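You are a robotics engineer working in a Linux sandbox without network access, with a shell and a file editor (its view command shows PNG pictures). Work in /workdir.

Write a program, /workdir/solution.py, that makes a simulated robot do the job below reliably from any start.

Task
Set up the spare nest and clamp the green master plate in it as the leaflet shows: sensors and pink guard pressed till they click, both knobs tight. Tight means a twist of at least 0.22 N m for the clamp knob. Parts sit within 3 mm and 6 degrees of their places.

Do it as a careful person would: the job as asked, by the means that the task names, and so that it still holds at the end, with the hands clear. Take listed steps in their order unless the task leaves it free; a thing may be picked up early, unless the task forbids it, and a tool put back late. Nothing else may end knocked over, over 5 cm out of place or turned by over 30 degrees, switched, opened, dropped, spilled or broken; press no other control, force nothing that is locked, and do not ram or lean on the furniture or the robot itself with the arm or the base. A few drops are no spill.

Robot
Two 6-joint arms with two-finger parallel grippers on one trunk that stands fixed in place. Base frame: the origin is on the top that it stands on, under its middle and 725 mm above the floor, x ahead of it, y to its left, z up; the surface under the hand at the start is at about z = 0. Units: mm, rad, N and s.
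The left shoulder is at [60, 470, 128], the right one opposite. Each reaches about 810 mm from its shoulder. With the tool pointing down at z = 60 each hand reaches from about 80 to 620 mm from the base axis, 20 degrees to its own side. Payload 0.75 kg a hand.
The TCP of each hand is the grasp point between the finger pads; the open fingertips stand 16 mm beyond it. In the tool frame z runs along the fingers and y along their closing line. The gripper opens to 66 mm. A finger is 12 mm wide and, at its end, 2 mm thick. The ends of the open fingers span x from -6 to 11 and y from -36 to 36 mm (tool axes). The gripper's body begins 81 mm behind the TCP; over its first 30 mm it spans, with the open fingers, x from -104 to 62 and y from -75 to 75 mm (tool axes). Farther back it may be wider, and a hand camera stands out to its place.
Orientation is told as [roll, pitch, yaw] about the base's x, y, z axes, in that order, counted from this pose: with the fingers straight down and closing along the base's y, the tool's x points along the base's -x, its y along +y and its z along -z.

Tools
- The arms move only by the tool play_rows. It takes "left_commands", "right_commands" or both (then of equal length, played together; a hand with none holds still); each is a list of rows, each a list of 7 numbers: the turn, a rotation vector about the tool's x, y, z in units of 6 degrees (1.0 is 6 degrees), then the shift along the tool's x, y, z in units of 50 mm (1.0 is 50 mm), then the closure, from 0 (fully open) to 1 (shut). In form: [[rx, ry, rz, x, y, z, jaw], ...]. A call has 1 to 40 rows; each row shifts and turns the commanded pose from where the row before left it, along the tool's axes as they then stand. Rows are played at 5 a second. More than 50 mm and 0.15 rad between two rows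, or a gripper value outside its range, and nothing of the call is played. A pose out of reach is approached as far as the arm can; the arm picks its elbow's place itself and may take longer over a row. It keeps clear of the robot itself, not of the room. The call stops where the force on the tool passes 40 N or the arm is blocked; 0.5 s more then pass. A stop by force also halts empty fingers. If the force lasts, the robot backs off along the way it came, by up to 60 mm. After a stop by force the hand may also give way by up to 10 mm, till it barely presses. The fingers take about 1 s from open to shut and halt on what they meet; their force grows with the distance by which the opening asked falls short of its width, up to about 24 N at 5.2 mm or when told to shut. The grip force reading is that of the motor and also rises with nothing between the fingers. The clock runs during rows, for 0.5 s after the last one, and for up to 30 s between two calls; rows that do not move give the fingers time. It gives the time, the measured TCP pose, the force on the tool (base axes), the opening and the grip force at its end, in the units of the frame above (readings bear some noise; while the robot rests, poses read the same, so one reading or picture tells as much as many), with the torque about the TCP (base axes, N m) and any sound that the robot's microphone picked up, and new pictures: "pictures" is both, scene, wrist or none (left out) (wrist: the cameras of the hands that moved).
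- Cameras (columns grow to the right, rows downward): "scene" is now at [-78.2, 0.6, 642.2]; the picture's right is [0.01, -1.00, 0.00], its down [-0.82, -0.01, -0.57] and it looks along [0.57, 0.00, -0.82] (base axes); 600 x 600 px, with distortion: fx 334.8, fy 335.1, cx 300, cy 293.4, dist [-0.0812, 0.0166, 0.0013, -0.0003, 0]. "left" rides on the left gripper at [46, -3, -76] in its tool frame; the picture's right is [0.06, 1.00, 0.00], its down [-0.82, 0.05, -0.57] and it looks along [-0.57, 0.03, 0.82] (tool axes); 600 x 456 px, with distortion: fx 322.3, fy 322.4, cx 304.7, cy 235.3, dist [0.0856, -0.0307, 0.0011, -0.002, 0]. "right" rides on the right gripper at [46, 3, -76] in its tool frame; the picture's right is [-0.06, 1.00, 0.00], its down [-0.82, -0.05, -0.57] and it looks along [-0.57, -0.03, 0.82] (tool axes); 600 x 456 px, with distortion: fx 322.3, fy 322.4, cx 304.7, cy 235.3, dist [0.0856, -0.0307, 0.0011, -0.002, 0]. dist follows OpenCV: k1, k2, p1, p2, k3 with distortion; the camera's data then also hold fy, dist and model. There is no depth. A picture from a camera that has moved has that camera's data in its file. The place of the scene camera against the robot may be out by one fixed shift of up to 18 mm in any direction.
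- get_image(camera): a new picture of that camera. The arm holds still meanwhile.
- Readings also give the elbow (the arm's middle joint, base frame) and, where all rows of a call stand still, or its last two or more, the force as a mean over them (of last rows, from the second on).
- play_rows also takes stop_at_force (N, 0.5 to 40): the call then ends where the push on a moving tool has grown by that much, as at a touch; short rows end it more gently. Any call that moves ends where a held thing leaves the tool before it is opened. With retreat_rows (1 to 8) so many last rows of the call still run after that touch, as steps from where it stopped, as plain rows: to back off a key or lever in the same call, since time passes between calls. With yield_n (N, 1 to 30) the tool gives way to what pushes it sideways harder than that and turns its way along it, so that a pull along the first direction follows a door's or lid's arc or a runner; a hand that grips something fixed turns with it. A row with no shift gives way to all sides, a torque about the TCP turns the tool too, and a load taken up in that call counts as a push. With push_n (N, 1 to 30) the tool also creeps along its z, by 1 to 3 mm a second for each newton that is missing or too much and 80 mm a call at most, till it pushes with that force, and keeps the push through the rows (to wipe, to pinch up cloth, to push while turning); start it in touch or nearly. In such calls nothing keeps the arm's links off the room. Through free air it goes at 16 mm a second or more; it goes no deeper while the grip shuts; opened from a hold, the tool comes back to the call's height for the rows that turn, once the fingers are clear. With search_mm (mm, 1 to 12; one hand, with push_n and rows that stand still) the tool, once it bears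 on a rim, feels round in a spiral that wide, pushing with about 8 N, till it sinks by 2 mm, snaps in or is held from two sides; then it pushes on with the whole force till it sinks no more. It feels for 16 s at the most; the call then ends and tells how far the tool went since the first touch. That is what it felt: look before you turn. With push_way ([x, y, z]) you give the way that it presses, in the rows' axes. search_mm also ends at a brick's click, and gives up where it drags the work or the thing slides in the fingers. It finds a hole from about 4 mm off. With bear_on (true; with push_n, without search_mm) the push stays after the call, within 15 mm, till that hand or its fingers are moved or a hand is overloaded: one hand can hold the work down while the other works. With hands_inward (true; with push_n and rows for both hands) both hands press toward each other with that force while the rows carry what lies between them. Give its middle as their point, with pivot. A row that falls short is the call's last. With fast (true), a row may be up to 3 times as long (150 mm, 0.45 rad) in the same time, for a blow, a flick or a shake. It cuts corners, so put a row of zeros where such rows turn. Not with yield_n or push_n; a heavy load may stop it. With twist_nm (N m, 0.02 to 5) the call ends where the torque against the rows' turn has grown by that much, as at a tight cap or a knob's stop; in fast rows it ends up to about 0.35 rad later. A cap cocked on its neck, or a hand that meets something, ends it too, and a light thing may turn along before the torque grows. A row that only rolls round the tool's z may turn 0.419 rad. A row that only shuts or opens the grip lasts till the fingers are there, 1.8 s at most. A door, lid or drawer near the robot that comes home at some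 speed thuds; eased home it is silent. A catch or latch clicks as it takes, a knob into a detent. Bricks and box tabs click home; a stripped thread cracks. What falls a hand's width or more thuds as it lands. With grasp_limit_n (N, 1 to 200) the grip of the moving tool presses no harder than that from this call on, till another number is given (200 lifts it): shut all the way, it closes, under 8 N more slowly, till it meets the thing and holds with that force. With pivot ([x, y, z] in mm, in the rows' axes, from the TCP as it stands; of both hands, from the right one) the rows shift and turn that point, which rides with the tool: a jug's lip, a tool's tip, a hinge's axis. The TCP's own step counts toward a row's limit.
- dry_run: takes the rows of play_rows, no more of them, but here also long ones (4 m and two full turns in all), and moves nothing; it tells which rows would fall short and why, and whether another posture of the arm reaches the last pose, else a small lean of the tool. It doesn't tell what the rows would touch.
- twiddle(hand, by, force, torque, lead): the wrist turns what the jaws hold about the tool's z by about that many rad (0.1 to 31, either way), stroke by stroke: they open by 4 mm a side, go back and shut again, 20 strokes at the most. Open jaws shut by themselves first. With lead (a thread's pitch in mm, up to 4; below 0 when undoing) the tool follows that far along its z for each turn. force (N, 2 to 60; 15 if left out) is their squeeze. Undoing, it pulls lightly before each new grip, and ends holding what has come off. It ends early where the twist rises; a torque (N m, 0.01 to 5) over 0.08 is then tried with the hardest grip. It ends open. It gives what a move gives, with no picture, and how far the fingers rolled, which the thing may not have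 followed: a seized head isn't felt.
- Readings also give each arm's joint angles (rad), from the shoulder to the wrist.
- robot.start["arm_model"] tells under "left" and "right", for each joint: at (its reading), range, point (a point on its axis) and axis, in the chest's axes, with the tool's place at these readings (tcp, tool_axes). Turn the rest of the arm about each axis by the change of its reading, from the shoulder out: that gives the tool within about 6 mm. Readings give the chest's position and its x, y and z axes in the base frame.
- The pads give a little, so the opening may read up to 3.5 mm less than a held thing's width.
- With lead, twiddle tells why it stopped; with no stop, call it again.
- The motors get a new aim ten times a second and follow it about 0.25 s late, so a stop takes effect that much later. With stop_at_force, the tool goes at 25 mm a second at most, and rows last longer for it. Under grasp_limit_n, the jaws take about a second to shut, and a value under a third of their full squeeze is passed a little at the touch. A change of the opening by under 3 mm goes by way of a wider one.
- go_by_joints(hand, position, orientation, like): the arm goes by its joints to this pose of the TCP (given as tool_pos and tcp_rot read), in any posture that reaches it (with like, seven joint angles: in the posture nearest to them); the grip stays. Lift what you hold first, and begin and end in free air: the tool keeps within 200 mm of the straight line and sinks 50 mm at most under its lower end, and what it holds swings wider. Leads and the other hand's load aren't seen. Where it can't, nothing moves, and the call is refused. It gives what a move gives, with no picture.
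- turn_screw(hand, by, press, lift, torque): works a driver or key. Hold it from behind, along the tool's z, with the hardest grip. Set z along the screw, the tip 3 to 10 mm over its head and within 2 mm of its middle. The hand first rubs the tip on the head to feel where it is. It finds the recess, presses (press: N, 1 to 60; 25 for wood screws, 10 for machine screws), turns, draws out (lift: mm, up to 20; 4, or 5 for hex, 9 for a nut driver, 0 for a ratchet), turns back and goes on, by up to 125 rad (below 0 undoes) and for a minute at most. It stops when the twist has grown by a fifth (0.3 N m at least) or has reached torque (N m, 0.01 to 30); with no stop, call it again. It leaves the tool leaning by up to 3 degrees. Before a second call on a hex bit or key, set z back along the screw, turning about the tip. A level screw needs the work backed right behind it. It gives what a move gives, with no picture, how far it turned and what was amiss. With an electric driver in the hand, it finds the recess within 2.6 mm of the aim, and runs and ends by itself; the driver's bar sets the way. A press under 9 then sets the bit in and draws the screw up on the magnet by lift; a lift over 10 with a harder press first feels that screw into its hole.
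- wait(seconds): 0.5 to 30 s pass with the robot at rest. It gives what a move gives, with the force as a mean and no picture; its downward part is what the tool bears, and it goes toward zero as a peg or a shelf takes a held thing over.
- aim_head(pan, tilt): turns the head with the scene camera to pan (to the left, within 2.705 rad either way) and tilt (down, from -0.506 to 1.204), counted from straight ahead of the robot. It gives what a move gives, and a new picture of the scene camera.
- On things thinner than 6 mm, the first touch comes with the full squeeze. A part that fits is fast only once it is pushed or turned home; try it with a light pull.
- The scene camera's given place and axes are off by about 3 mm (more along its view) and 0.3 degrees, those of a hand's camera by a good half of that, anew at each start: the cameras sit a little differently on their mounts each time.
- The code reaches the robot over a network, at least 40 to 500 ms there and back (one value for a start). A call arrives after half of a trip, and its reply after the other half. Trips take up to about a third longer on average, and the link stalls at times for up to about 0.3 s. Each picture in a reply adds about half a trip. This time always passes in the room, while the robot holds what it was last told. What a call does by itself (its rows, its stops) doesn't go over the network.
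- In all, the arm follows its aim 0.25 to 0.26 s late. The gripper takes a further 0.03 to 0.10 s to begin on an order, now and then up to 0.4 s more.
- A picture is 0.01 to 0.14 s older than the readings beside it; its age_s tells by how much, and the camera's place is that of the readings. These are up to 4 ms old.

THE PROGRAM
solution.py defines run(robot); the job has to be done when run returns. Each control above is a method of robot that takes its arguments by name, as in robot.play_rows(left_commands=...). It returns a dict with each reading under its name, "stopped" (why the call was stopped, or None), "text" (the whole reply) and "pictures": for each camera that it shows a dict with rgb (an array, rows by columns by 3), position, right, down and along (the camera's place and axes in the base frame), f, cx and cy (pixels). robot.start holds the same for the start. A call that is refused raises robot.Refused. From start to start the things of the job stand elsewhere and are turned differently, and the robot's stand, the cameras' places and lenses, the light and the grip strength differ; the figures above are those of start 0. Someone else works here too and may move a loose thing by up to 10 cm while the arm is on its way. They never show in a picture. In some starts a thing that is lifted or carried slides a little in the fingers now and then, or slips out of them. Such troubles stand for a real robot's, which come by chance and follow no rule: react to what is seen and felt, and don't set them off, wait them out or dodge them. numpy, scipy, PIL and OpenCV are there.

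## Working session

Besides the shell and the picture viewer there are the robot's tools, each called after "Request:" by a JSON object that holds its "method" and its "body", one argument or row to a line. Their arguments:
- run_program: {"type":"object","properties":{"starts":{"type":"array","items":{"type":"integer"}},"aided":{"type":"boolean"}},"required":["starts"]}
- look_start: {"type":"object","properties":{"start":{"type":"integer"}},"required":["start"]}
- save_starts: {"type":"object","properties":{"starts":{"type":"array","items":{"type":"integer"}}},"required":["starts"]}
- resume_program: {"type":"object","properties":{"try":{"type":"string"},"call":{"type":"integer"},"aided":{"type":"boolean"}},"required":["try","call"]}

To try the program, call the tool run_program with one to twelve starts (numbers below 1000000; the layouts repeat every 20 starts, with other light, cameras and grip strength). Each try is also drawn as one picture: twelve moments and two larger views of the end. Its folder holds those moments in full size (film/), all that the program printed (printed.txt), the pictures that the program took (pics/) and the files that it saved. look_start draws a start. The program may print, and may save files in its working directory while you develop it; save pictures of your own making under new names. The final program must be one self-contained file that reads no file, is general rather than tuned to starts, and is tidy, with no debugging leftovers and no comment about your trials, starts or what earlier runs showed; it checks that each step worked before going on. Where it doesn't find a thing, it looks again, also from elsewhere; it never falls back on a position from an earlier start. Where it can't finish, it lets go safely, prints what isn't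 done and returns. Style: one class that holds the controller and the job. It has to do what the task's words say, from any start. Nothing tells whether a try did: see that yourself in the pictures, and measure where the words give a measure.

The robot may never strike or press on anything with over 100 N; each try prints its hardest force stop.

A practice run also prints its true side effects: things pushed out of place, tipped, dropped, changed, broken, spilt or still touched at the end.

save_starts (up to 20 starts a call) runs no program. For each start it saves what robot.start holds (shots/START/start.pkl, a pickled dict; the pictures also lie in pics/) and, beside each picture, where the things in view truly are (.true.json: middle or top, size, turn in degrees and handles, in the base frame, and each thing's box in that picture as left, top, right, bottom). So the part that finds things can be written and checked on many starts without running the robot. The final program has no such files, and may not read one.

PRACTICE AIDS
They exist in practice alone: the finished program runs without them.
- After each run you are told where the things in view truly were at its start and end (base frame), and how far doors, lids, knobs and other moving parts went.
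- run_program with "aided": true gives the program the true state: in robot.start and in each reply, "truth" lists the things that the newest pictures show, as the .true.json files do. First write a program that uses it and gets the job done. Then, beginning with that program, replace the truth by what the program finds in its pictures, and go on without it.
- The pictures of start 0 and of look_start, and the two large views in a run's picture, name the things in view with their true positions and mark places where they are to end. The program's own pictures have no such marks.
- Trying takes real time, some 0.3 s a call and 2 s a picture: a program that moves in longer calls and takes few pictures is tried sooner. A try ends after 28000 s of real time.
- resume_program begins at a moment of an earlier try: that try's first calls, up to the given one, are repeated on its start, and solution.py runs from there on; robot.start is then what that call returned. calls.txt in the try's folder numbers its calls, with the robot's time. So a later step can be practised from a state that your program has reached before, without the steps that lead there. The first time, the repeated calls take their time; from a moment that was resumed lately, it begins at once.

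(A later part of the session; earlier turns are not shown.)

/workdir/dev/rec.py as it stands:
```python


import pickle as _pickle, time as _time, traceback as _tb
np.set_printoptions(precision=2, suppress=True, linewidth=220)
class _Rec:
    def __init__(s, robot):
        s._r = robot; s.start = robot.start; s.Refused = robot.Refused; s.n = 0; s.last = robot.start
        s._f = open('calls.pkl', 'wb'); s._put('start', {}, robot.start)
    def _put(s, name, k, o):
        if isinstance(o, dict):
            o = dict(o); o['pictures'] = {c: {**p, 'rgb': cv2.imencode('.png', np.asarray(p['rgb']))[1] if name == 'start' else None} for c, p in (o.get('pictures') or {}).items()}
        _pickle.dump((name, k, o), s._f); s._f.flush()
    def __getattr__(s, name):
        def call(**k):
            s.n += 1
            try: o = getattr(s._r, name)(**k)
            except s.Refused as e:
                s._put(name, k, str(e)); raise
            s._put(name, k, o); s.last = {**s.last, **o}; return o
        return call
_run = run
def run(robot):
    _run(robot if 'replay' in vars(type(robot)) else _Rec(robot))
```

Request:
{"method": "run_program", "body": {
  "starts": [100,101,102,103,104,105,109,110,111,113,117,119]
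}}

```text
start 100: the program ran to its end; ended at 1360 s after 647 calls; force stops 0; side effects: none; picture: runs/020_start100/film.png
truly, at the start (base frame, mm): nest pin middle [277.0, -388.0, 29.0], turned 64.0 degrees; nest pin middle [235.0, -103.0, 29.0], turned 138.0 degrees; nest pin middle [329.0, -303.0, 29.0], turned 164.0 degrees; guide post middle [533.0, -311.0, 41.0], turned -90.0 degrees; guide post middle [533.0, -369.0, 41.0], turned -90.0 degrees; long rest block middle [322.0, -222.0, 25.0], turned 94.0 degrees; medium rest block middle [286.0, -472.0, 25.0], turned 49.0 degrees; short rest block middle [619.0, -430.0, 25.0], turned -171.0 degrees; clamp pillar middle [183.0, -129.0, 22.0], turned 99.0 degrees; clamp finger middle [92.0, -129.0, 5.0], turned -132.0 degrees; brass collar middle [505.0, -499.0, 5.0], turned -103.0 degrees; clamp pillar middle [191.0, 154.0, 22.0], turned 174.0 degrees; clamp finger middle [119.0, -275.0, 5.0], turned 72.0 degrees; brass collar middle [667.0, -221.0, 5.0], turned 161.0 degrees; green master plate middle [366.0, 380.0, 48.0], turned -90.0 degrees; orange sensor middle [327.0, -403.0, 23.0], turned -132.0 degrees
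truly, at the end (base frame, mm): nest pin middle [284.0, -46.0, 34.0], turned 94.0 degrees; nest pin middle [284.0, 71.0, 34.0], turned 175.0 degrees; guide post middle [528.0, 10.0, 41.0], turned -76.0 degrees; guide post middle [528.0, 100.0, 41.0], turned -30.0 degrees; clamp pillar middle [410.0, -94.0, 38.0], turned 90.0 degrees; clamp finger middle [410.0, 183.0, 64.0], turned 90.0 degrees; brass collar middle [410.0, 181.0, 74.0], turned 0.0 degrees; clamp pillar middle [410.0, 195.0, 38.0], turned 90.0 degrees; clamp finger middle [410.0, -83.0, 64.0], turned -90.0 degrees; brass collar middle [410.0, -82.0, 74.0], turned 70.0 degrees; green master plate middle [357.0, 49.0, 62.0], turned -90.0 degrees; clamp knob middle [410.0, -82.0, 92.0], turned 73.0 degrees; clamp knob middle [410.0, 182.0, 92.0], turned 140.0 degrees; pink boss guard middle [405.0, 49.0, 69.0], turned 125.0 degrees
Setback: the short block did not go into its seat
The nest is set up and the plate is clamped.

start 101: the program ran to its end; ended at 1911 s after 917 calls; force stops 1, the hardest at 40 N; side effects: none; picture: runs/020_start101/film.png
truly, at the start (base frame, mm): nest pin middle [313.0, -371.0, 29.0], turned -57.0 degrees; nest pin middle [195.0, -16.0, 29.0], turned 170.0 degrees; nest pin middle [534.0, -414.0, 29.0], turned 61.0 degrees; guide post middle [533.0, -311.0, 41.0], turned -90.0 degrees; guide post middle [533.0, -369.0, 41.0], turned -90.0 degrees; long rest block middle [651.0, -225.0, 25.0], turned -179.0 degrees; medium rest block middle [353.0, -244.0, 25.0], turned -101.0 degrees; short rest block middle [70.0, -243.0, 25.0], turned -64.0 degrees; clamp pillar middle [100.0, -314.0, 22.0], turned -25.0 degrees; clamp finger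 middle [338.0, -488.0, 5.0], turned 149.0 degrees; brass collar middle [405.0, -196.0, 5.0], turned -94.0 degrees; clamp pillar middle [632.0, -283.0, 22.0], turned -52.0 degrees; clamp finger middle [158.0, -219.0, 5.0], turned 76.0 degrees; brass collar middle [218.0, -336.0, 5.0], turned -39.0 degrees; green master plate middle [366.0, 380.0, 48.0], turned -90.0 degrees; orange sensor middle [451.0, -143.0, 16.0], turned 177.0 degrees
truly, at the end (base frame, mm): nest pin middle [284.0, 71.0, 34.0], turned 16.0 degrees; nest pin middle [495.0, -46.0, 34.0], turned 154.0 degrees; nest pin middle [284.0, -46.0, 34.0], turned -139.0 degrees; guide post middle [528.0, 10.0, 41.0], turned -59.0 degrees; guide post middle [528.0, 100.0, 41.0], turned -27.0 degrees; medium rest block middle [407.0, 118.0, 29.0], turned 90.0 degrees; clamp pillar middle [409.0, 194.0, 38.0], turned -91.0 degrees; clamp finger middle [410.0, -83.0, 64.0], turned -91.0 degrees; clamp pillar middle [410.0, -94.0, 38.0], turned 90.0 degrees; clamp finger middle [409.0, 183.0, 64.0], turned 88.0 degrees; green master plate middle [355.0, 49.0, 62.0], turned -90.0 degrees; orange sensor middle [350.0, 15.0, 28.0], turned 87.0 degrees; orange sensor middle [435.0, 5.0, 28.0], turned 51.0 degrees; clamp knob middle [410.0, 182.0, 92.0], turned 40.0 degrees; clamp knob middle [410.0, -82.0, 92.0], turned 81.0 degrees; pink boss guard middle [403.0, 49.0, 69.0], turned -49.0 degrees
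Setback: the sensor did not go into its seat
Setback: the sensor did not go into its seat
Setback: the sensor no longer lies as it did
Setback: the guard did not go into its seat
The nest is set up and the plate is clamped.

start 102: the program ran to its end; ended at 1380 s after 689 calls; force stops 0; side effects: none; picture: runs/020_start102/film.png
truly, at the start (base frame, mm): nest pin middle [171.0, -102.0, 29.0], turned -37.0 degrees; nest pin middle [414.0, -491.0, 29.0], turned 135.0 degrees; nest pin middle [415.0, -433.0, 29.0], turned 119.0 degrees; guide post middle [533.0, -311.0, 41.0], turned -90.0 degrees; guide post middle [533.0, -369.0, 41.0], turned -90.0 degrees; long rest block middle [320.0, -233.0, 25.0], turned 134.0 degrees; medium rest block middle [371.0, -338.0, 25.0], turned -21.0 degrees; short rest block middle [213.0, -182.0, 25.0], turned -165.0 degrees; clamp pillar middle [165.0, -12.0, 22.0], turned -147.0 degrees; clamp finger middle [244.0, -269.0, 5.0], turned -93.0 degrees; brass collar middle [323.0, -396.0, 5.0], turned 119.0 degrees; clamp pillar middle [263.0, -364.0, 22.0], turned 120.0 degrees; clamp finger middle [79.0, -204.0, 5.0], turned -9.0 degrees; brass collar middle [602.0, -422.0, 5.0], turned 21.0 degrees; green master plate middle [366.0, 380.0, 48.0], turned -90.0 degrees; orange sensor middle [362.0, -157.0, 23.0], turned 54.0 degrees
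truly, at the end (base frame, mm): nest pin middle [284.0, 72.0, 34.0], turned 164.0 degrees; nest pin middle [284.0, -45.0, 34.0], turned 149.0 degrees; guide post middle [528.0, 11.0, 41.0], turned -60.0 degrees; guide post middle [528.0, 100.0, 41.0], turned -29.0 degrees; clamp pillar middle [410.0, 194.0, 38.0], turned -89.0 degrees; clamp finger middle [411.0, -83.0, 64.0], turned -90.0 degrees; brass collar middle [410.0, -82.0, 74.0], turned 134.0 degrees; clamp pillar middle [410.0, -94.0, 38.0], turned 90.0 degrees; clamp finger middle [410.0, 183.0, 64.0], turned 90.0 degrees; brass collar middle [410.0, 181.0, 74.0], turned 78.0 degrees; green master plate middle [357.0, 51.0, 62.0], turned -90.0 degrees; clamp knob middle [410.0, -82.0, 92.0], turned 155.0 degrees; clamp knob middle [410.0, 182.0, 92.0], turned -150.0 degrees; pink boss guard middle [404.0, 51.0, 69.0], turned 93.0 degrees
Setback: the medium block has slipped out of the fingers
Setback: the short block has slipped out of the fingers
The nest is set up and the plate is clamped.

start 103: the program ran to its end; ended at 1693 s after 781 calls; force stops 1, the hardest at 51 N; side effects: none; picture: runs/020_start103/film.png
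truly, at the start (base frame, mm): nest pin middle [355.0, -260.0, 29.0], turned -97.0 degrees; nest pin middle [158.0, -124.0, 29.0], turned -54.0 degrees; nest pin middle [380.0, -407.0, 29.0], turned -102.0 degrees; guide post middle [533.0, -311.0, 41.0], turned -90.0 degrees; guide post middle [533.0, -369.0, 41.0], turned -90.0 degrees; long rest block middle [337.0, -182.0, 25.0], turned 95.0 degrees; medium rest block middle [556.0, -434.0, 25.0], turned -155.0 degrees; short rest block middle [190.0, -411.0, 25.0], turned 132.0 degrees; clamp pillar middle [358.0, -336.0, 22.0], turned -151.0 degrees; clamp finger middle [188.0, -185.0, 5.0], turned -26.0 degrees; brass collar middle [159.0, -291.0, 5.0], turned 15.0 degrees; clamp pillar middle [110.0, -40.0, 22.0], turned 173.0 degrees; clamp finger middle [201.0, 40.0, 5.0], turned 55.0 degrees; brass collar middle [384.0, -476.0, 5.0], turned 52.0 degrees; green master plate middle [366.0, 380.0, 48.0], turned -90.0 degrees; orange sensor middle [386.0, -178.0, 23.0], turned -77.0 degrees
truly, at the end (base frame, mm): nest pin middle [284.0, 72.0, 34.0], turned -72.0 degrees; nest pin middle [284.0, -45.0, 34.0], turned -60.0 degrees; guide post middle [528.0, 100.0, 41.0], turned 171.0 degrees; guide post middle [527.0, 10.0, 41.0], turned -45.0 degrees; clamp pillar middle [409.0, -94.0, 38.0], turned -90.0 degrees; clamp finger middle [409.0, -83.0, 64.0], turned -90.0 degrees; clamp pillar middle [411.0, 194.0, 38.0], turned 88.0 degrees; clamp finger middle [410.0, 183.0, 64.0], turned 89.0 degrees; green master plate middle [357.0, 51.0, 62.0], turned -90.0 degrees; clamp knob middle [410.0, 182.0, 92.0], turned -31.0 degrees; clamp knob middle [410.0, -82.0, 92.0], turned -169.0 degrees; pink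 boss guard middle [405.0, 51.0, 69.0], turned -125.0 degrees
Setback: the right arm was stopped: stopped in row 24 (right hand): the arm was blocked (arm near the robot's body); the commanded pose is now the measured one
Setback: the post did not go into its seat
Setback: the post did not go into its seat
The nest is set up and the plate is clamped.

start 104: the program ran to its end; ended at 1493 s after 761 calls; force stops 1, the hardest at 47 N; side effects: none; picture: runs/020_start104/film.png
truly, at the start (base frame, mm): nest pin middle [335.0, -355.0, 29.0], turned -105.0 degrees; nest pin middle [532.0, -246.0, 34.0], turned 106.0 degrees; nest pin middle [267.0, -237.0, 29.0], turned 75.0 degrees; guide post middle [533.0, -361.0, 41.0], turned -90.0 degrees; guide post middle [533.0, -419.0, 41.0], turned -90.0 degrees; long rest block middle [332.0, -272.0, 25.0], turned 96.0 degrees; medium rest block middle [442.0, -503.0, 25.0], turned -17.0 degrees; short rest block middle [655.0, -341.0, 25.0], turned 78.0 degrees; clamp pillar middle [406.0, -408.0, 22.0], turned 176.0 degrees; clamp finger middle [619.0, -530.0, 5.0], turned -178.0 degrees; brass collar middle [291.0, -438.0, 5.0], turned 46.0 degrees; clamp pillar middle [251.0, -514.0, 22.0], turned 147.0 degrees; clamp finger middle [127.0, -127.0, 5.0], turned 45.0 degrees; brass collar middle [266.0, -346.0, 5.0], turned -46.0 degrees; green master plate middle [366.0, 330.0, 48.0], turned -90.0 degrees; orange sensor middle [667.0, -234.0, 23.0], turned -63.0 degrees
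truly, at the end (base frame, mm): nest pin middle [495.0, -95.0, 34.0], turned -85.0 degrees; nest pin middle [284.0, -95.0, 34.0], turned 152.0 degrees; nest pin middle [284.0, 22.0, 34.0], turned 76.0 degrees; guide post middle [528.0, -40.0, 41.0], turned -59.0 degrees; guide post middle [528.0, 50.0, 41.0], turned -28.0 degrees; clamp pillar middle [409.0, 144.0, 38.0], turned -88.0 degrees; clamp finger middle [410.0, -133.0, 64.0], turned -90.0 degrees; brass collar middle [410.0, -132.0, 74.0], turned 105.0 degrees; clamp pillar middle [409.0, -144.0, 38.0], turned -90.0 degrees; clamp finger middle [411.0, 133.0, 64.0], turned 90.0 degrees; brass collar middle [411.0, 132.0, 74.0], turned 14.0 degrees; green master plate middle [358.0, 1.0, 62.0], turned -90.0 degrees; clamp knob middle [410.0, 132.0, 92.0], turned 134.0 degrees; clamp knob middle [410.0, -132.0, 92.0], turned -22.0 degrees; pink boss guard middle [406.0, 1.0, 69.0], turned 86.0 degrees
Setback: the medium block did not go into its seat
Setback: the medium block did not go into its seat
Setback: the guard did not go into its seat
Setback: the right arm was stopped: stopped in row 3 (right hand): the force on the tool passed its limit at 47 N (the readings are from after the stop); the commanded pose is now the measured one
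The nest is set up and the plate is clamped.

start 105: the program ran to its end; ended at 1790 s after 863 calls; force stops 0; side effects: none; picture: runs/020_start105/film.png
truly, at the start (base frame, mm): nest pin middle [296.0, -204.0, 29.0], turned 116.0 degrees; nest pin middle [639.0, -292.0, 29.0], turned 36.0 degrees; nest pin middle [315.0, -381.0, 29.0], turned -16.0 degrees; guide post middle [533.0, -311.0, 41.0], turned -90.0 degrees; guide post middle [533.0, -369.0, 41.0], turned -90.0 degrees; long rest block middle [356.0, -264.0, 25.0], turned 22.0 degrees; medium rest block middle [636.0, -199.0, 25.0], turned -162.0 degrees; short rest block middle [223.0, -185.0, 25.0], turned -103.0 degrees; clamp pillar middle [195.0, -91.0, 22.0], turned -47.0 degrees; clamp finger middle [408.0, -468.0, 5.0], turned -45.0 degrees; brass collar middle [417.0, -325.0, 5.0], turned 171.0 degrees; clamp pillar middle [192.0, 113.0, 22.0], turned -84.0 degrees; clamp finger middle [175.0, 13.0, 5.0], turned 69.0 degrees; brass collar middle [246.0, -280.0, 5.0], turned -60.0 degrees; green master plate middle [366.0, 380.0, 48.0], turned -90.0 degrees; orange sensor middle [693.0, -316.0, 23.0], turned -24.0 degrees
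truly, at the end (base frame, mm): nest pin middle [284.0, 71.0, 34.0], turned 144.0 degrees; nest pin middle [284.0, -46.0, 34.0], turned -117.0 degrees; nest pin middle [495.0, -46.0, 34.0], turned 26.0 degrees; guide post middle [528.0, 10.0, 41.0], turned -42.0 degrees; guide post middle [528.0, 100.0, 41.0], turned -14.0 degrees; medium rest block middle [407.0, 118.0, 29.0], turned -90.0 degrees; clamp pillar middle [409.0, 194.0, 38.0], turned -90.0 degrees; clamp finger middle [411.0, -83.0, 64.0], turned -90.0 degrees; brass collar middle [410.0, 182.0, 74.0], turned -114.0 degrees; clamp pillar middle [410.0, -94.0, 38.0], turned -90.0 degrees; clamp finger middle [411.0, 183.0, 64.0], turned 90.0 degrees; brass collar middle [410.0, -82.0, 74.0], turned -30.0 degrees; green master plate middle [357.0, 49.0, 62.0], turned -90.0 degrees; orange sensor middle [350.0, 15.0, 28.0], turned -40.0 degrees; orange sensor middle [435.0, 5.0, 28.0], turned 129.0 degrees; clamp knob middle [410.0, -82.0, 92.0], turned 53.0 degrees
Setback: the medium block did not go into its seat
Setback: the short block no longer lies as it did
Setback: the short block did not go into its seat
Setback: the short block did not go into its seat
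Setback: the short block no longer lies as it did
The nest is set up and the plate is clamped.

start 109: the program ran to its end; ended at 1390 s after 598 calls; force stops 0; side effects: none; picture: runs/020_start109/film.png
truly, at the start (base frame, mm): nest pin middle [660.0, -170.0, 29.0], turned -157.0 degrees; nest pin middle [348.0, -271.0, 29.0], turned 170.0 degrees; nest pin middle [659.0, -328.0, 29.0], turned 47.0 degrees; guide post middle [533.0, -311.0, 41.0], turned -90.0 degrees; guide post middle [533.0, -369.0, 41.0], turned -90.0 degrees; long rest block middle [110.0, 66.0, 25.0], turned 85.0 degrees; medium rest block middle [154.0, -116.0, 25.0], turned 153.0 degrees; short rest block middle [393.0, -446.0, 25.0], turned -91.0 degrees; clamp pillar middle [55.0, -177.0, 22.0], turned 76.0 degrees; clamp finger middle [216.0, -469.0, 5.0], turned 176.0 degrees; brass collar middle [266.0, -194.0, 5.0], turned -155.0 degrees; clamp pillar middle [271.0, -412.0, 22.0], turned -173.0 degrees; clamp finger middle [342.0, -183.0, 5.0], turned -142.0 degrees; brass collar middle [513.0, -435.0, 5.0], turned 9.0 degrees; green master plate middle [366.0, 380.0, 48.0], turned -90.0 degrees; orange sensor middle [332.0, -393.0, 23.0], turned 149.0 degrees
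truly, at the end (base frame, mm): nest pin middle [284.0, -45.0, 34.0], turned -7.0 degrees; nest pin middle [284.0, 72.0, 34.0], turned 61.0 degrees; guide post middle [528.0, 10.0, 41.0], turned -59.0 degrees; guide post middle [528.0, 100.0, 41.0], turned -11.0 degrees; clamp pillar middle [410.0, 194.0, 38.0], turned 89.0 degrees; clamp finger middle [409.0, 184.0, 64.0], turned 90.0 degrees; brass collar middle [411.0, -82.0, 74.0], turned -165.0 degrees; clamp pillar middle [410.0, -94.0, 38.0], turned -90.0 degrees; clamp finger middle [410.0, -83.0, 64.0], turned -90.0 degrees; brass collar middle [409.0, 182.0, 74.0], turned 103.0 degrees; green master plate middle [357.0, 51.0, 62.0], turned -90.0 degrees; clamp knob middle [410.0, -82.0, 92.0], turned -16.0 degrees; clamp knob middle [410.0, 182.0, 92.0], turned -62.0 degrees; pink boss guard middle [405.0, 50.0, 69.0], turned -25.0 degrees
The nest is set up and the plate is clamped.

start 110: the program ran to its end; ended at 2344 s after 920 calls; force stops 0; side effects: none; picture: runs/020_start110/film.png
truly, at the start (base frame, mm): nest pin middle [580.0, -246.0, 29.0], turned -30.0 degrees; nest pin middle [429.0, -214.0, 29.0], turned 30.0 degrees; nest pin middle [315.0, -218.0, 29.0], turned -28.0 degrees; guide post middle [533.0, -311.0, 41.0], turned -90.0 degrees; guide post middle [533.0, -369.0, 41.0], turned -90.0 degrees; long rest block middle [667.0, -354.0, 25.0], turned -93.0 degrees; medium rest block middle [253.0, -404.0, 25.0], turned -58.0 degrees; short rest block middle [189.0, -227.0, 25.0], turned 59.0 degrees; clamp pillar middle [341.0, -329.0, 22.0], turned -105.0 degrees; clamp finger middle [218.0, -58.0, 5.0], turned -83.0 degrees; brass collar middle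 [614.0, -444.0, 5.0], turned -87.0 degrees; clamp pillar middle [388.0, -445.0, 22.0], turned 146.0 degrees; clamp finger middle [192.0, -310.0, 5.0], turned -113.0 degrees; brass collar middle [249.0, -325.0, 5.0], turned 92.0 degrees; green master plate middle [366.0, 380.0, 48.0], turned -90.0 degrees; orange sensor middle [660.0, -179.0, 23.0], turned -12.0 degrees
truly, at the end (base frame, mm): nest pin middle [284.0, -46.0, 34.0], turned 55.0 degrees; nest pin middle [284.0, 71.0, 34.0], turned -18.0 degrees; guide post middle [528.0, 11.0, 41.0], turned -60.0 degrees; guide post middle [528.0, 100.0, 41.0], turned -26.0 degrees; clamp pillar middle [409.0, -94.0, 38.0], turned -90.0 degrees; clamp finger middle [411.0, -83.0, 64.0], turned -90.0 degrees; brass collar middle [410.0, -83.0, 74.0], turned -121.0 degrees; clamp pillar middle [409.0, 194.0, 38.0], turned -89.0 degrees; clamp finger middle [410.0, 183.0, 64.0], turned 90.0 degrees; brass collar middle [410.0, 183.0, 74.0], turned 135.0 degrees; green master plate middle [358.0, 49.0, 62.0], turned -90.0 degrees; clamp knob middle [256.0, -207.0, 14.0], turned 87.0 degrees; clamp knob middle [174.0, 296.0, 14.0], turned -4.0 degrees; pink boss guard middle [314.0, -479.0, 11.0], turned 128.0 degrees
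Setback: the sensor no longer lies as it did
Setback: the sensor no longer lies as it did
Setback: the right arm was stopped: stopped in row 10 (right hand): the held thing left the tool; the commanded pose is now the measured one
Not done: collar, knob, knob, guard

start 111: the program ran to its end; ended at 1292 s after 622 calls; force stops 0; side effects: none; picture: runs/020_start111/film.png
truly, at the start (base frame, mm): nest pin middle [283.0, -229.0, 29.0], turned -86.0 degrees; nest pin middle [341.0, -308.0, 29.0], turned 57.0 degrees; nest pin middle [330.0, -205.0, 29.0], turned -30.0 degrees; guide post middle [533.0, -311.0, 41.0], turned -90.0 degrees; guide post middle [533.0, -369.0, 41.0], turned -90.0 degrees; long rest block middle [444.0, -463.0, 25.0], turned -170.0 degrees; medium rest block middle [207.0, -333.0, 25.0], turned 139.0 degrees; short rest block middle [208.0, -251.0, 25.0], turned -22.0 degrees; clamp pillar middle [340.0, -458.0, 22.0], turned -20.0 degrees; clamp finger middle [675.0, -302.0, 5.0], turned 67.0 degrees; brass collar middle [616.0, -382.0, 5.0], turned -24.0 degrees; clamp pillar middle [233.0, -163.0, 22.0], turned 27.0 degrees; clamp finger middle [401.0, -187.0, 5.0], turned -119.0 degrees; brass collar middle [150.0, -241.0, 5.0], turned -162.0 degrees; green master plate middle [366.0, 380.0, 48.0], turned -90.0 degrees; orange sensor middle [407.0, -315.0, 23.0], turned 72.0 degrees
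truly, at the end (base frame, mm): nest pin middle [495.0, -45.0, 34.0], turned -75.0 degrees; nest pin middle [284.0, -45.0, 34.0], turned 81.0 degrees; nest pin middle [284.0, 72.0, 34.0], turned -16.0 degrees; guide post middle [528.0, 10.0, 41.0], turned -61.0 degrees; guide post middle [528.0, 100.0, 41.0], turned -25.0 degrees; clamp pillar middle [410.0, 194.0, 38.0], turned 92.0 degrees; clamp finger middle [410.0, -84.0, 64.0], turned -91.0 degrees; brass collar middle [410.0, -82.0, 74.0], turned -15.0 degrees; clamp pillar middle [410.0, -94.0, 38.0], turned 89.0 degrees; clamp finger middle [411.0, 184.0, 64.0], turned 90.0 degrees; green master plate middle [358.0, 50.0, 62.0], turned -90.0 degrees; clamp knob middle [410.0, 182.0, 92.0], turned 169.0 degrees; clamp knob middle [410.0, -82.0, 92.0], turned 142.0 degrees; pink boss guard middle [406.0, 49.0, 69.0], turned -137.0 degrees
Setback: the knob no longer lies as it did
The nest is set up and the plate is clamped.

start 113: the program ran to its end; ended at 1411 s after 715 calls; force stops 0; side effects: none; picture: runs/020_start113/film.png
truly, at the start (base frame, mm): nest pin middle [492.0, 112.0, 34.0], turned -29.0 degrees; nest pin middle [521.0, -131.0, 21.0], turned 6.0 degrees; nest pin middle [206.0, -93.0, 29.0], turned -39.0 degrees; guide post middle [533.0, -311.0, 41.0], turned -90.0 degrees; guide post middle [533.0, -369.0, 41.0], turned -90.0 degrees; long rest block middle [103.0, -337.0, 25.0], turned 84.0 degrees; medium rest block middle [132.0, -2.0, 25.0], turned 104.0 degrees; short rest block middle [86.0, -241.0, 25.0], turned 38.0 degrees; clamp pillar middle [172.0, 112.0, 22.0], turned 172.0 degrees; clamp finger middle [354.0, -265.0, 5.0], turned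 122.0 degrees; brass collar middle [202.0, -400.0, 5.0], turned 165.0 degrees; clamp pillar middle [164.0, -264.0, 22.0], turned 44.0 degrees; clamp finger middle [254.0, -295.0, 5.0], turned 175.0 degrees; brass collar middle [541.0, -445.0, 5.0], turned 79.0 degrees; green master plate middle [366.0, 380.0, 48.0], turned -90.0 degrees; orange sensor middle [700.0, -209.0, 23.0], turned -126.0 degrees
truly, at the end (base frame, mm): nest pin middle [284.0, -46.0, 34.0], turned -108.0 degrees; nest pin middle [284.0, 71.0, 34.0], turned -25.0 degrees; guide post middle [527.0, 10.0, 41.0], turned -57.0 degrees; guide post middle [528.0, 100.0, 41.0], turned -29.0 degrees; clamp pillar middle [410.0, 194.0, 38.0], turned 90.0 degrees; clamp finger middle [409.0, 184.0, 64.0], turned 90.0 degrees; brass collar middle [410.0, -83.0, 74.0], turned -168.0 degrees; clamp pillar middle [409.0, -94.0, 38.0], turned 90.0 degrees; clamp finger middle [410.0, -84.0, 64.0], turned -91.0 degrees; green master plate middle [357.0, 49.0, 62.0], turned -90.0 degrees; clamp knob middle [410.0, 182.0, 92.0], turned -71.0 degrees; clamp knob middle [410.0, -82.0, 92.0], turned -18.0 degrees; pink boss guard middle [405.0, 49.0, 69.0], turned -120.0 degrees
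The nest is set up and the plate is clamped.

start 117: the program ran to its end; ended at 1766 s after 857 calls; force stops 9, the hardest at 96 N; side effects: none; picture: runs/020_start117/film.png
truly, at the start (base frame, mm): nest pin middle [602.0, -332.0, 10.0], turned 130.0 degrees; nest pin middle [236.0, -196.0, 29.0], turned -73.0 degrees; nest pin middle [388.0, -265.0, 29.0], turned -64.0 degrees; guide post middle [533.0, -311.0, 41.0], turned -90.0 degrees; guide post middle [533.0, -369.0, 41.0], turned -90.0 degrees; long rest block middle [588.0, -432.0, 25.0], turned 89.0 degrees; medium rest block middle [224.0, 2.0, 25.0], turned -138.0 degrees; short rest block middle [86.0, -276.0, 25.0], turned 15.0 degrees; clamp pillar middle [641.0, -236.0, 22.0], turned 0.0 degrees; clamp finger middle [370.0, -321.0, 5.0], turned 14.0 degrees; brass collar middle [197.0, -249.0, 5.0], turned -172.0 degrees; clamp pillar middle [320.0, -485.0, 22.0], turned -19.0 degrees; clamp finger middle [125.0, -45.0, 5.0], turned -153.0 degrees; brass collar middle [252.0, -362.0, 5.0], turned 61.0 degrees; green master plate middle [366.0, 380.0, 48.0], turned -90.0 degrees; orange sensor middle [302.0, -427.0, 23.0], turned 131.0 degrees
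truly, at the end (base frame, mm): nest pin middle [284.0, -45.0, 34.0], turned -22.0 degrees; nest pin middle [284.0, 72.0, 34.0], turned -51.0 degrees; guide post middle [528.0, 11.0, 41.0], turned -57.0 degrees; guide post middle [528.0, 100.0, 41.0], turned -29.0 degrees; short rest block middle [323.0, 129.0, 29.0], turned -90.0 degrees; clamp pillar middle [409.0, 194.0, 38.0], turned 91.0 degrees; clamp finger middle [411.0, -83.0, 64.0], turned -90.0 degrees; brass collar middle [410.0, -82.0, 74.0], turned -171.0 degrees; clamp pillar middle [410.0, -94.0, 38.0], turned 90.0 degrees; clamp finger middle [410.0, 184.0, 64.0], turned 91.0 degrees; brass collar middle [410.0, 181.0, 74.0], turned 119.0 degrees; green master plate middle [357.0, 49.0, 62.0], turned -90.0 degrees; clamp knob middle [410.0, 182.0, 92.0], turned 134.0 degrees; clamp knob middle [410.0, -82.0, 99.0], turned 50.0 degrees; pink boss guard middle [130.0, -160.0, 11.0], turned -62.0 degrees
Setback: the short block did not go into its seat
Setback: the medium block has slipped out of the fingers
Setback: the right arm was stopped: stopped in row 4 (right hand): the force on the tool passed its limit at 40 N (the readings are from after the stop); the commanded pose is now the measured one
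Setback: the right arm was stopped: stopped in row 4 (right hand): the force on the tool passed its limit at 40 N (the readings are from after the stop); the commanded pose is now the measured one
Setback: the right arm was stopped: stopped in row 5 (right hand): the force on the tool passed its limit at 40 N (the readings are from after the stop); the commanded pose is now the measured one
Setback: the right arm was stopped: stopped in row 5 (right hand): the force on the tool passed its limit at 40 N (the readings are from after the stop); the commanded pose is now the measured one
Setback: the right arm was stopped: stopped in row 5 (right hand): the force on the tool passed its limit at 40 N (the readings are from after the stop); the commanded pose is now the measured one
Setback: the right arm was stopped: stopped in row 5 (right hand): the force on the tool passed its limit at 40 N (the readings are from after the stop); the commanded pose is now the measured one
Setback: the right arm was stopped: stopped in row 7 (right hand): the held thing left the tool; the commanded pose is now the measured one
Setback: the right arm was stopped: stopped in row 4 (right hand): the force on the tool passed its limit at 96 N (the readings are from after the stop); the commanded pose is now the measured one
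Setback: the right arm was stopped: stopped in row 4 (right hand): the force on the tool passed its limit at 40 N (the readings are from after the stop); the commanded pose is now the measured one
Setback: the right arm was stopped: stopped in row 5 (right hand): the force on the tool passed its limit at 40 N (the readings are from after the stop); the commanded pose is now the measured one
Not done: knob, guard

start 119: the program ran to its end; ended at 1563 s after 626 calls; force stops 1, the hardest at 40 N; side effects: none; picture: runs/020_start119/film.png
truly, at the start (base frame, mm): nest pin middle [245.0, -276.0, 29.0], turned 62.0 degrees; nest pin middle [475.0, -253.0, 34.0], turned -90.0 degrees; nest pin middle [368.0, -486.0, 29.0], turned -47.0 degrees; guide post middle [533.0, -311.0, 41.0], turned -90.0 degrees; guide post middle [533.0, -369.0, 41.0], turned -90.0 degrees; long rest block middle [391.0, -253.0, 25.0], turned 5.0 degrees; medium rest block middle [633.0, -239.0, 25.0], turned 153.0 degrees; short rest block middle [414.0, -183.0, 25.0], turned -35.0 degrees; clamp pillar middle [165.0, -76.0, 22.0], turned 80.0 degrees; clamp finger middle [358.0, -388.0, 5.0], turned 124.0 degrees; brass collar middle [508.0, -143.0, 5.0], turned -144.0 degrees; clamp pillar middle [221.0, -140.0, 22.0], turned -91.0 degrees; clamp finger middle [306.0, -191.0, 5.0], turned -104.0 degrees; brass collar middle [355.0, -154.0, 5.0], turned -8.0 degrees; green master plate middle [366.0, 380.0, 48.0], turned -90.0 degrees; orange sensor middle [470.0, -467.0, 23.0], turned -173.0 degrees
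truly, at the end (base frame, mm): nest pin middle [284.0, -46.0, 34.0], turned -19.0 degrees; nest pin middle [284.0, 71.0, 34.0], turned 12.0 degrees; guide post middle [528.0, 10.0, 41.0], turned -44.0 degrees; guide post middle [528.0, 100.0, 41.0], turned -16.0 degrees; clamp pillar middle [409.0, 194.0, 38.0], turned 90.0 degrees; clamp finger middle [410.0, 183.0, 64.0], turned 90.0 degrees; brass collar middle [410.0, -83.0, 74.0], turned -175.0 degrees; clamp pillar middle [410.0, -94.0, 38.0], turned -90.0 degrees; clamp finger middle [410.0, -84.0, 64.0], turned -91.0 degrees; brass collar middle [410.0, 182.0, 74.0], turned 17.0 degrees; green master plate middle [356.0, 49.0, 62.0], turned -90.0 degrees; clamp knob middle [410.0, -82.0, 92.0], turned 160.0 degrees; clamp knob middle [410.0, 182.0, 92.0], turned 140.0 degrees; pink boss guard middle [404.0, 49.0, 69.0], turned 91.0 degrees
Setback: the short block did not go into its seat
Setback: the short block no longer lies as it did
Setback: the fingers closed to 30 mm on the guard
The nest is set up and the plate is clamped.
```

```bash
cd /workdir && ls && ls runs | tail -20 && wc -l src/*.py && cat mk.sh
```

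```text
__pycache__
dev
dry.sh
exp
lib
mk.sh
pics
runs
sheet.py
shots
solution.py
src
start0
tmp
018_start5
018_start7
019_start0
019_start2
019_start3
019_start6
019_start8
019_start9
020_start100
020_start101
020_start102
020_start103
020_start104
020_start105
020_start109
020_start110
020_start111
020_start113
020_start117
020_start119
   141 src/a_math.py
   192 src/b_shapes.py
   179 src/c_vision.py
    90 src/d_gripper.py
    95 src/e_kinds.py
   232 src/f_finding.py
    22 src/l_const.py
   312 src/m_job.py
   371 src/n_handle.py
   277 src/o_search.py
  1911 total
#!/bin/sh
# usage: mk.sh [exp file]  -> dev build with recorder
cd /workdir; cat src/[a-z]_*.py "$@" dev/rec.py > solution.py; python -m py_compile solution.py
```

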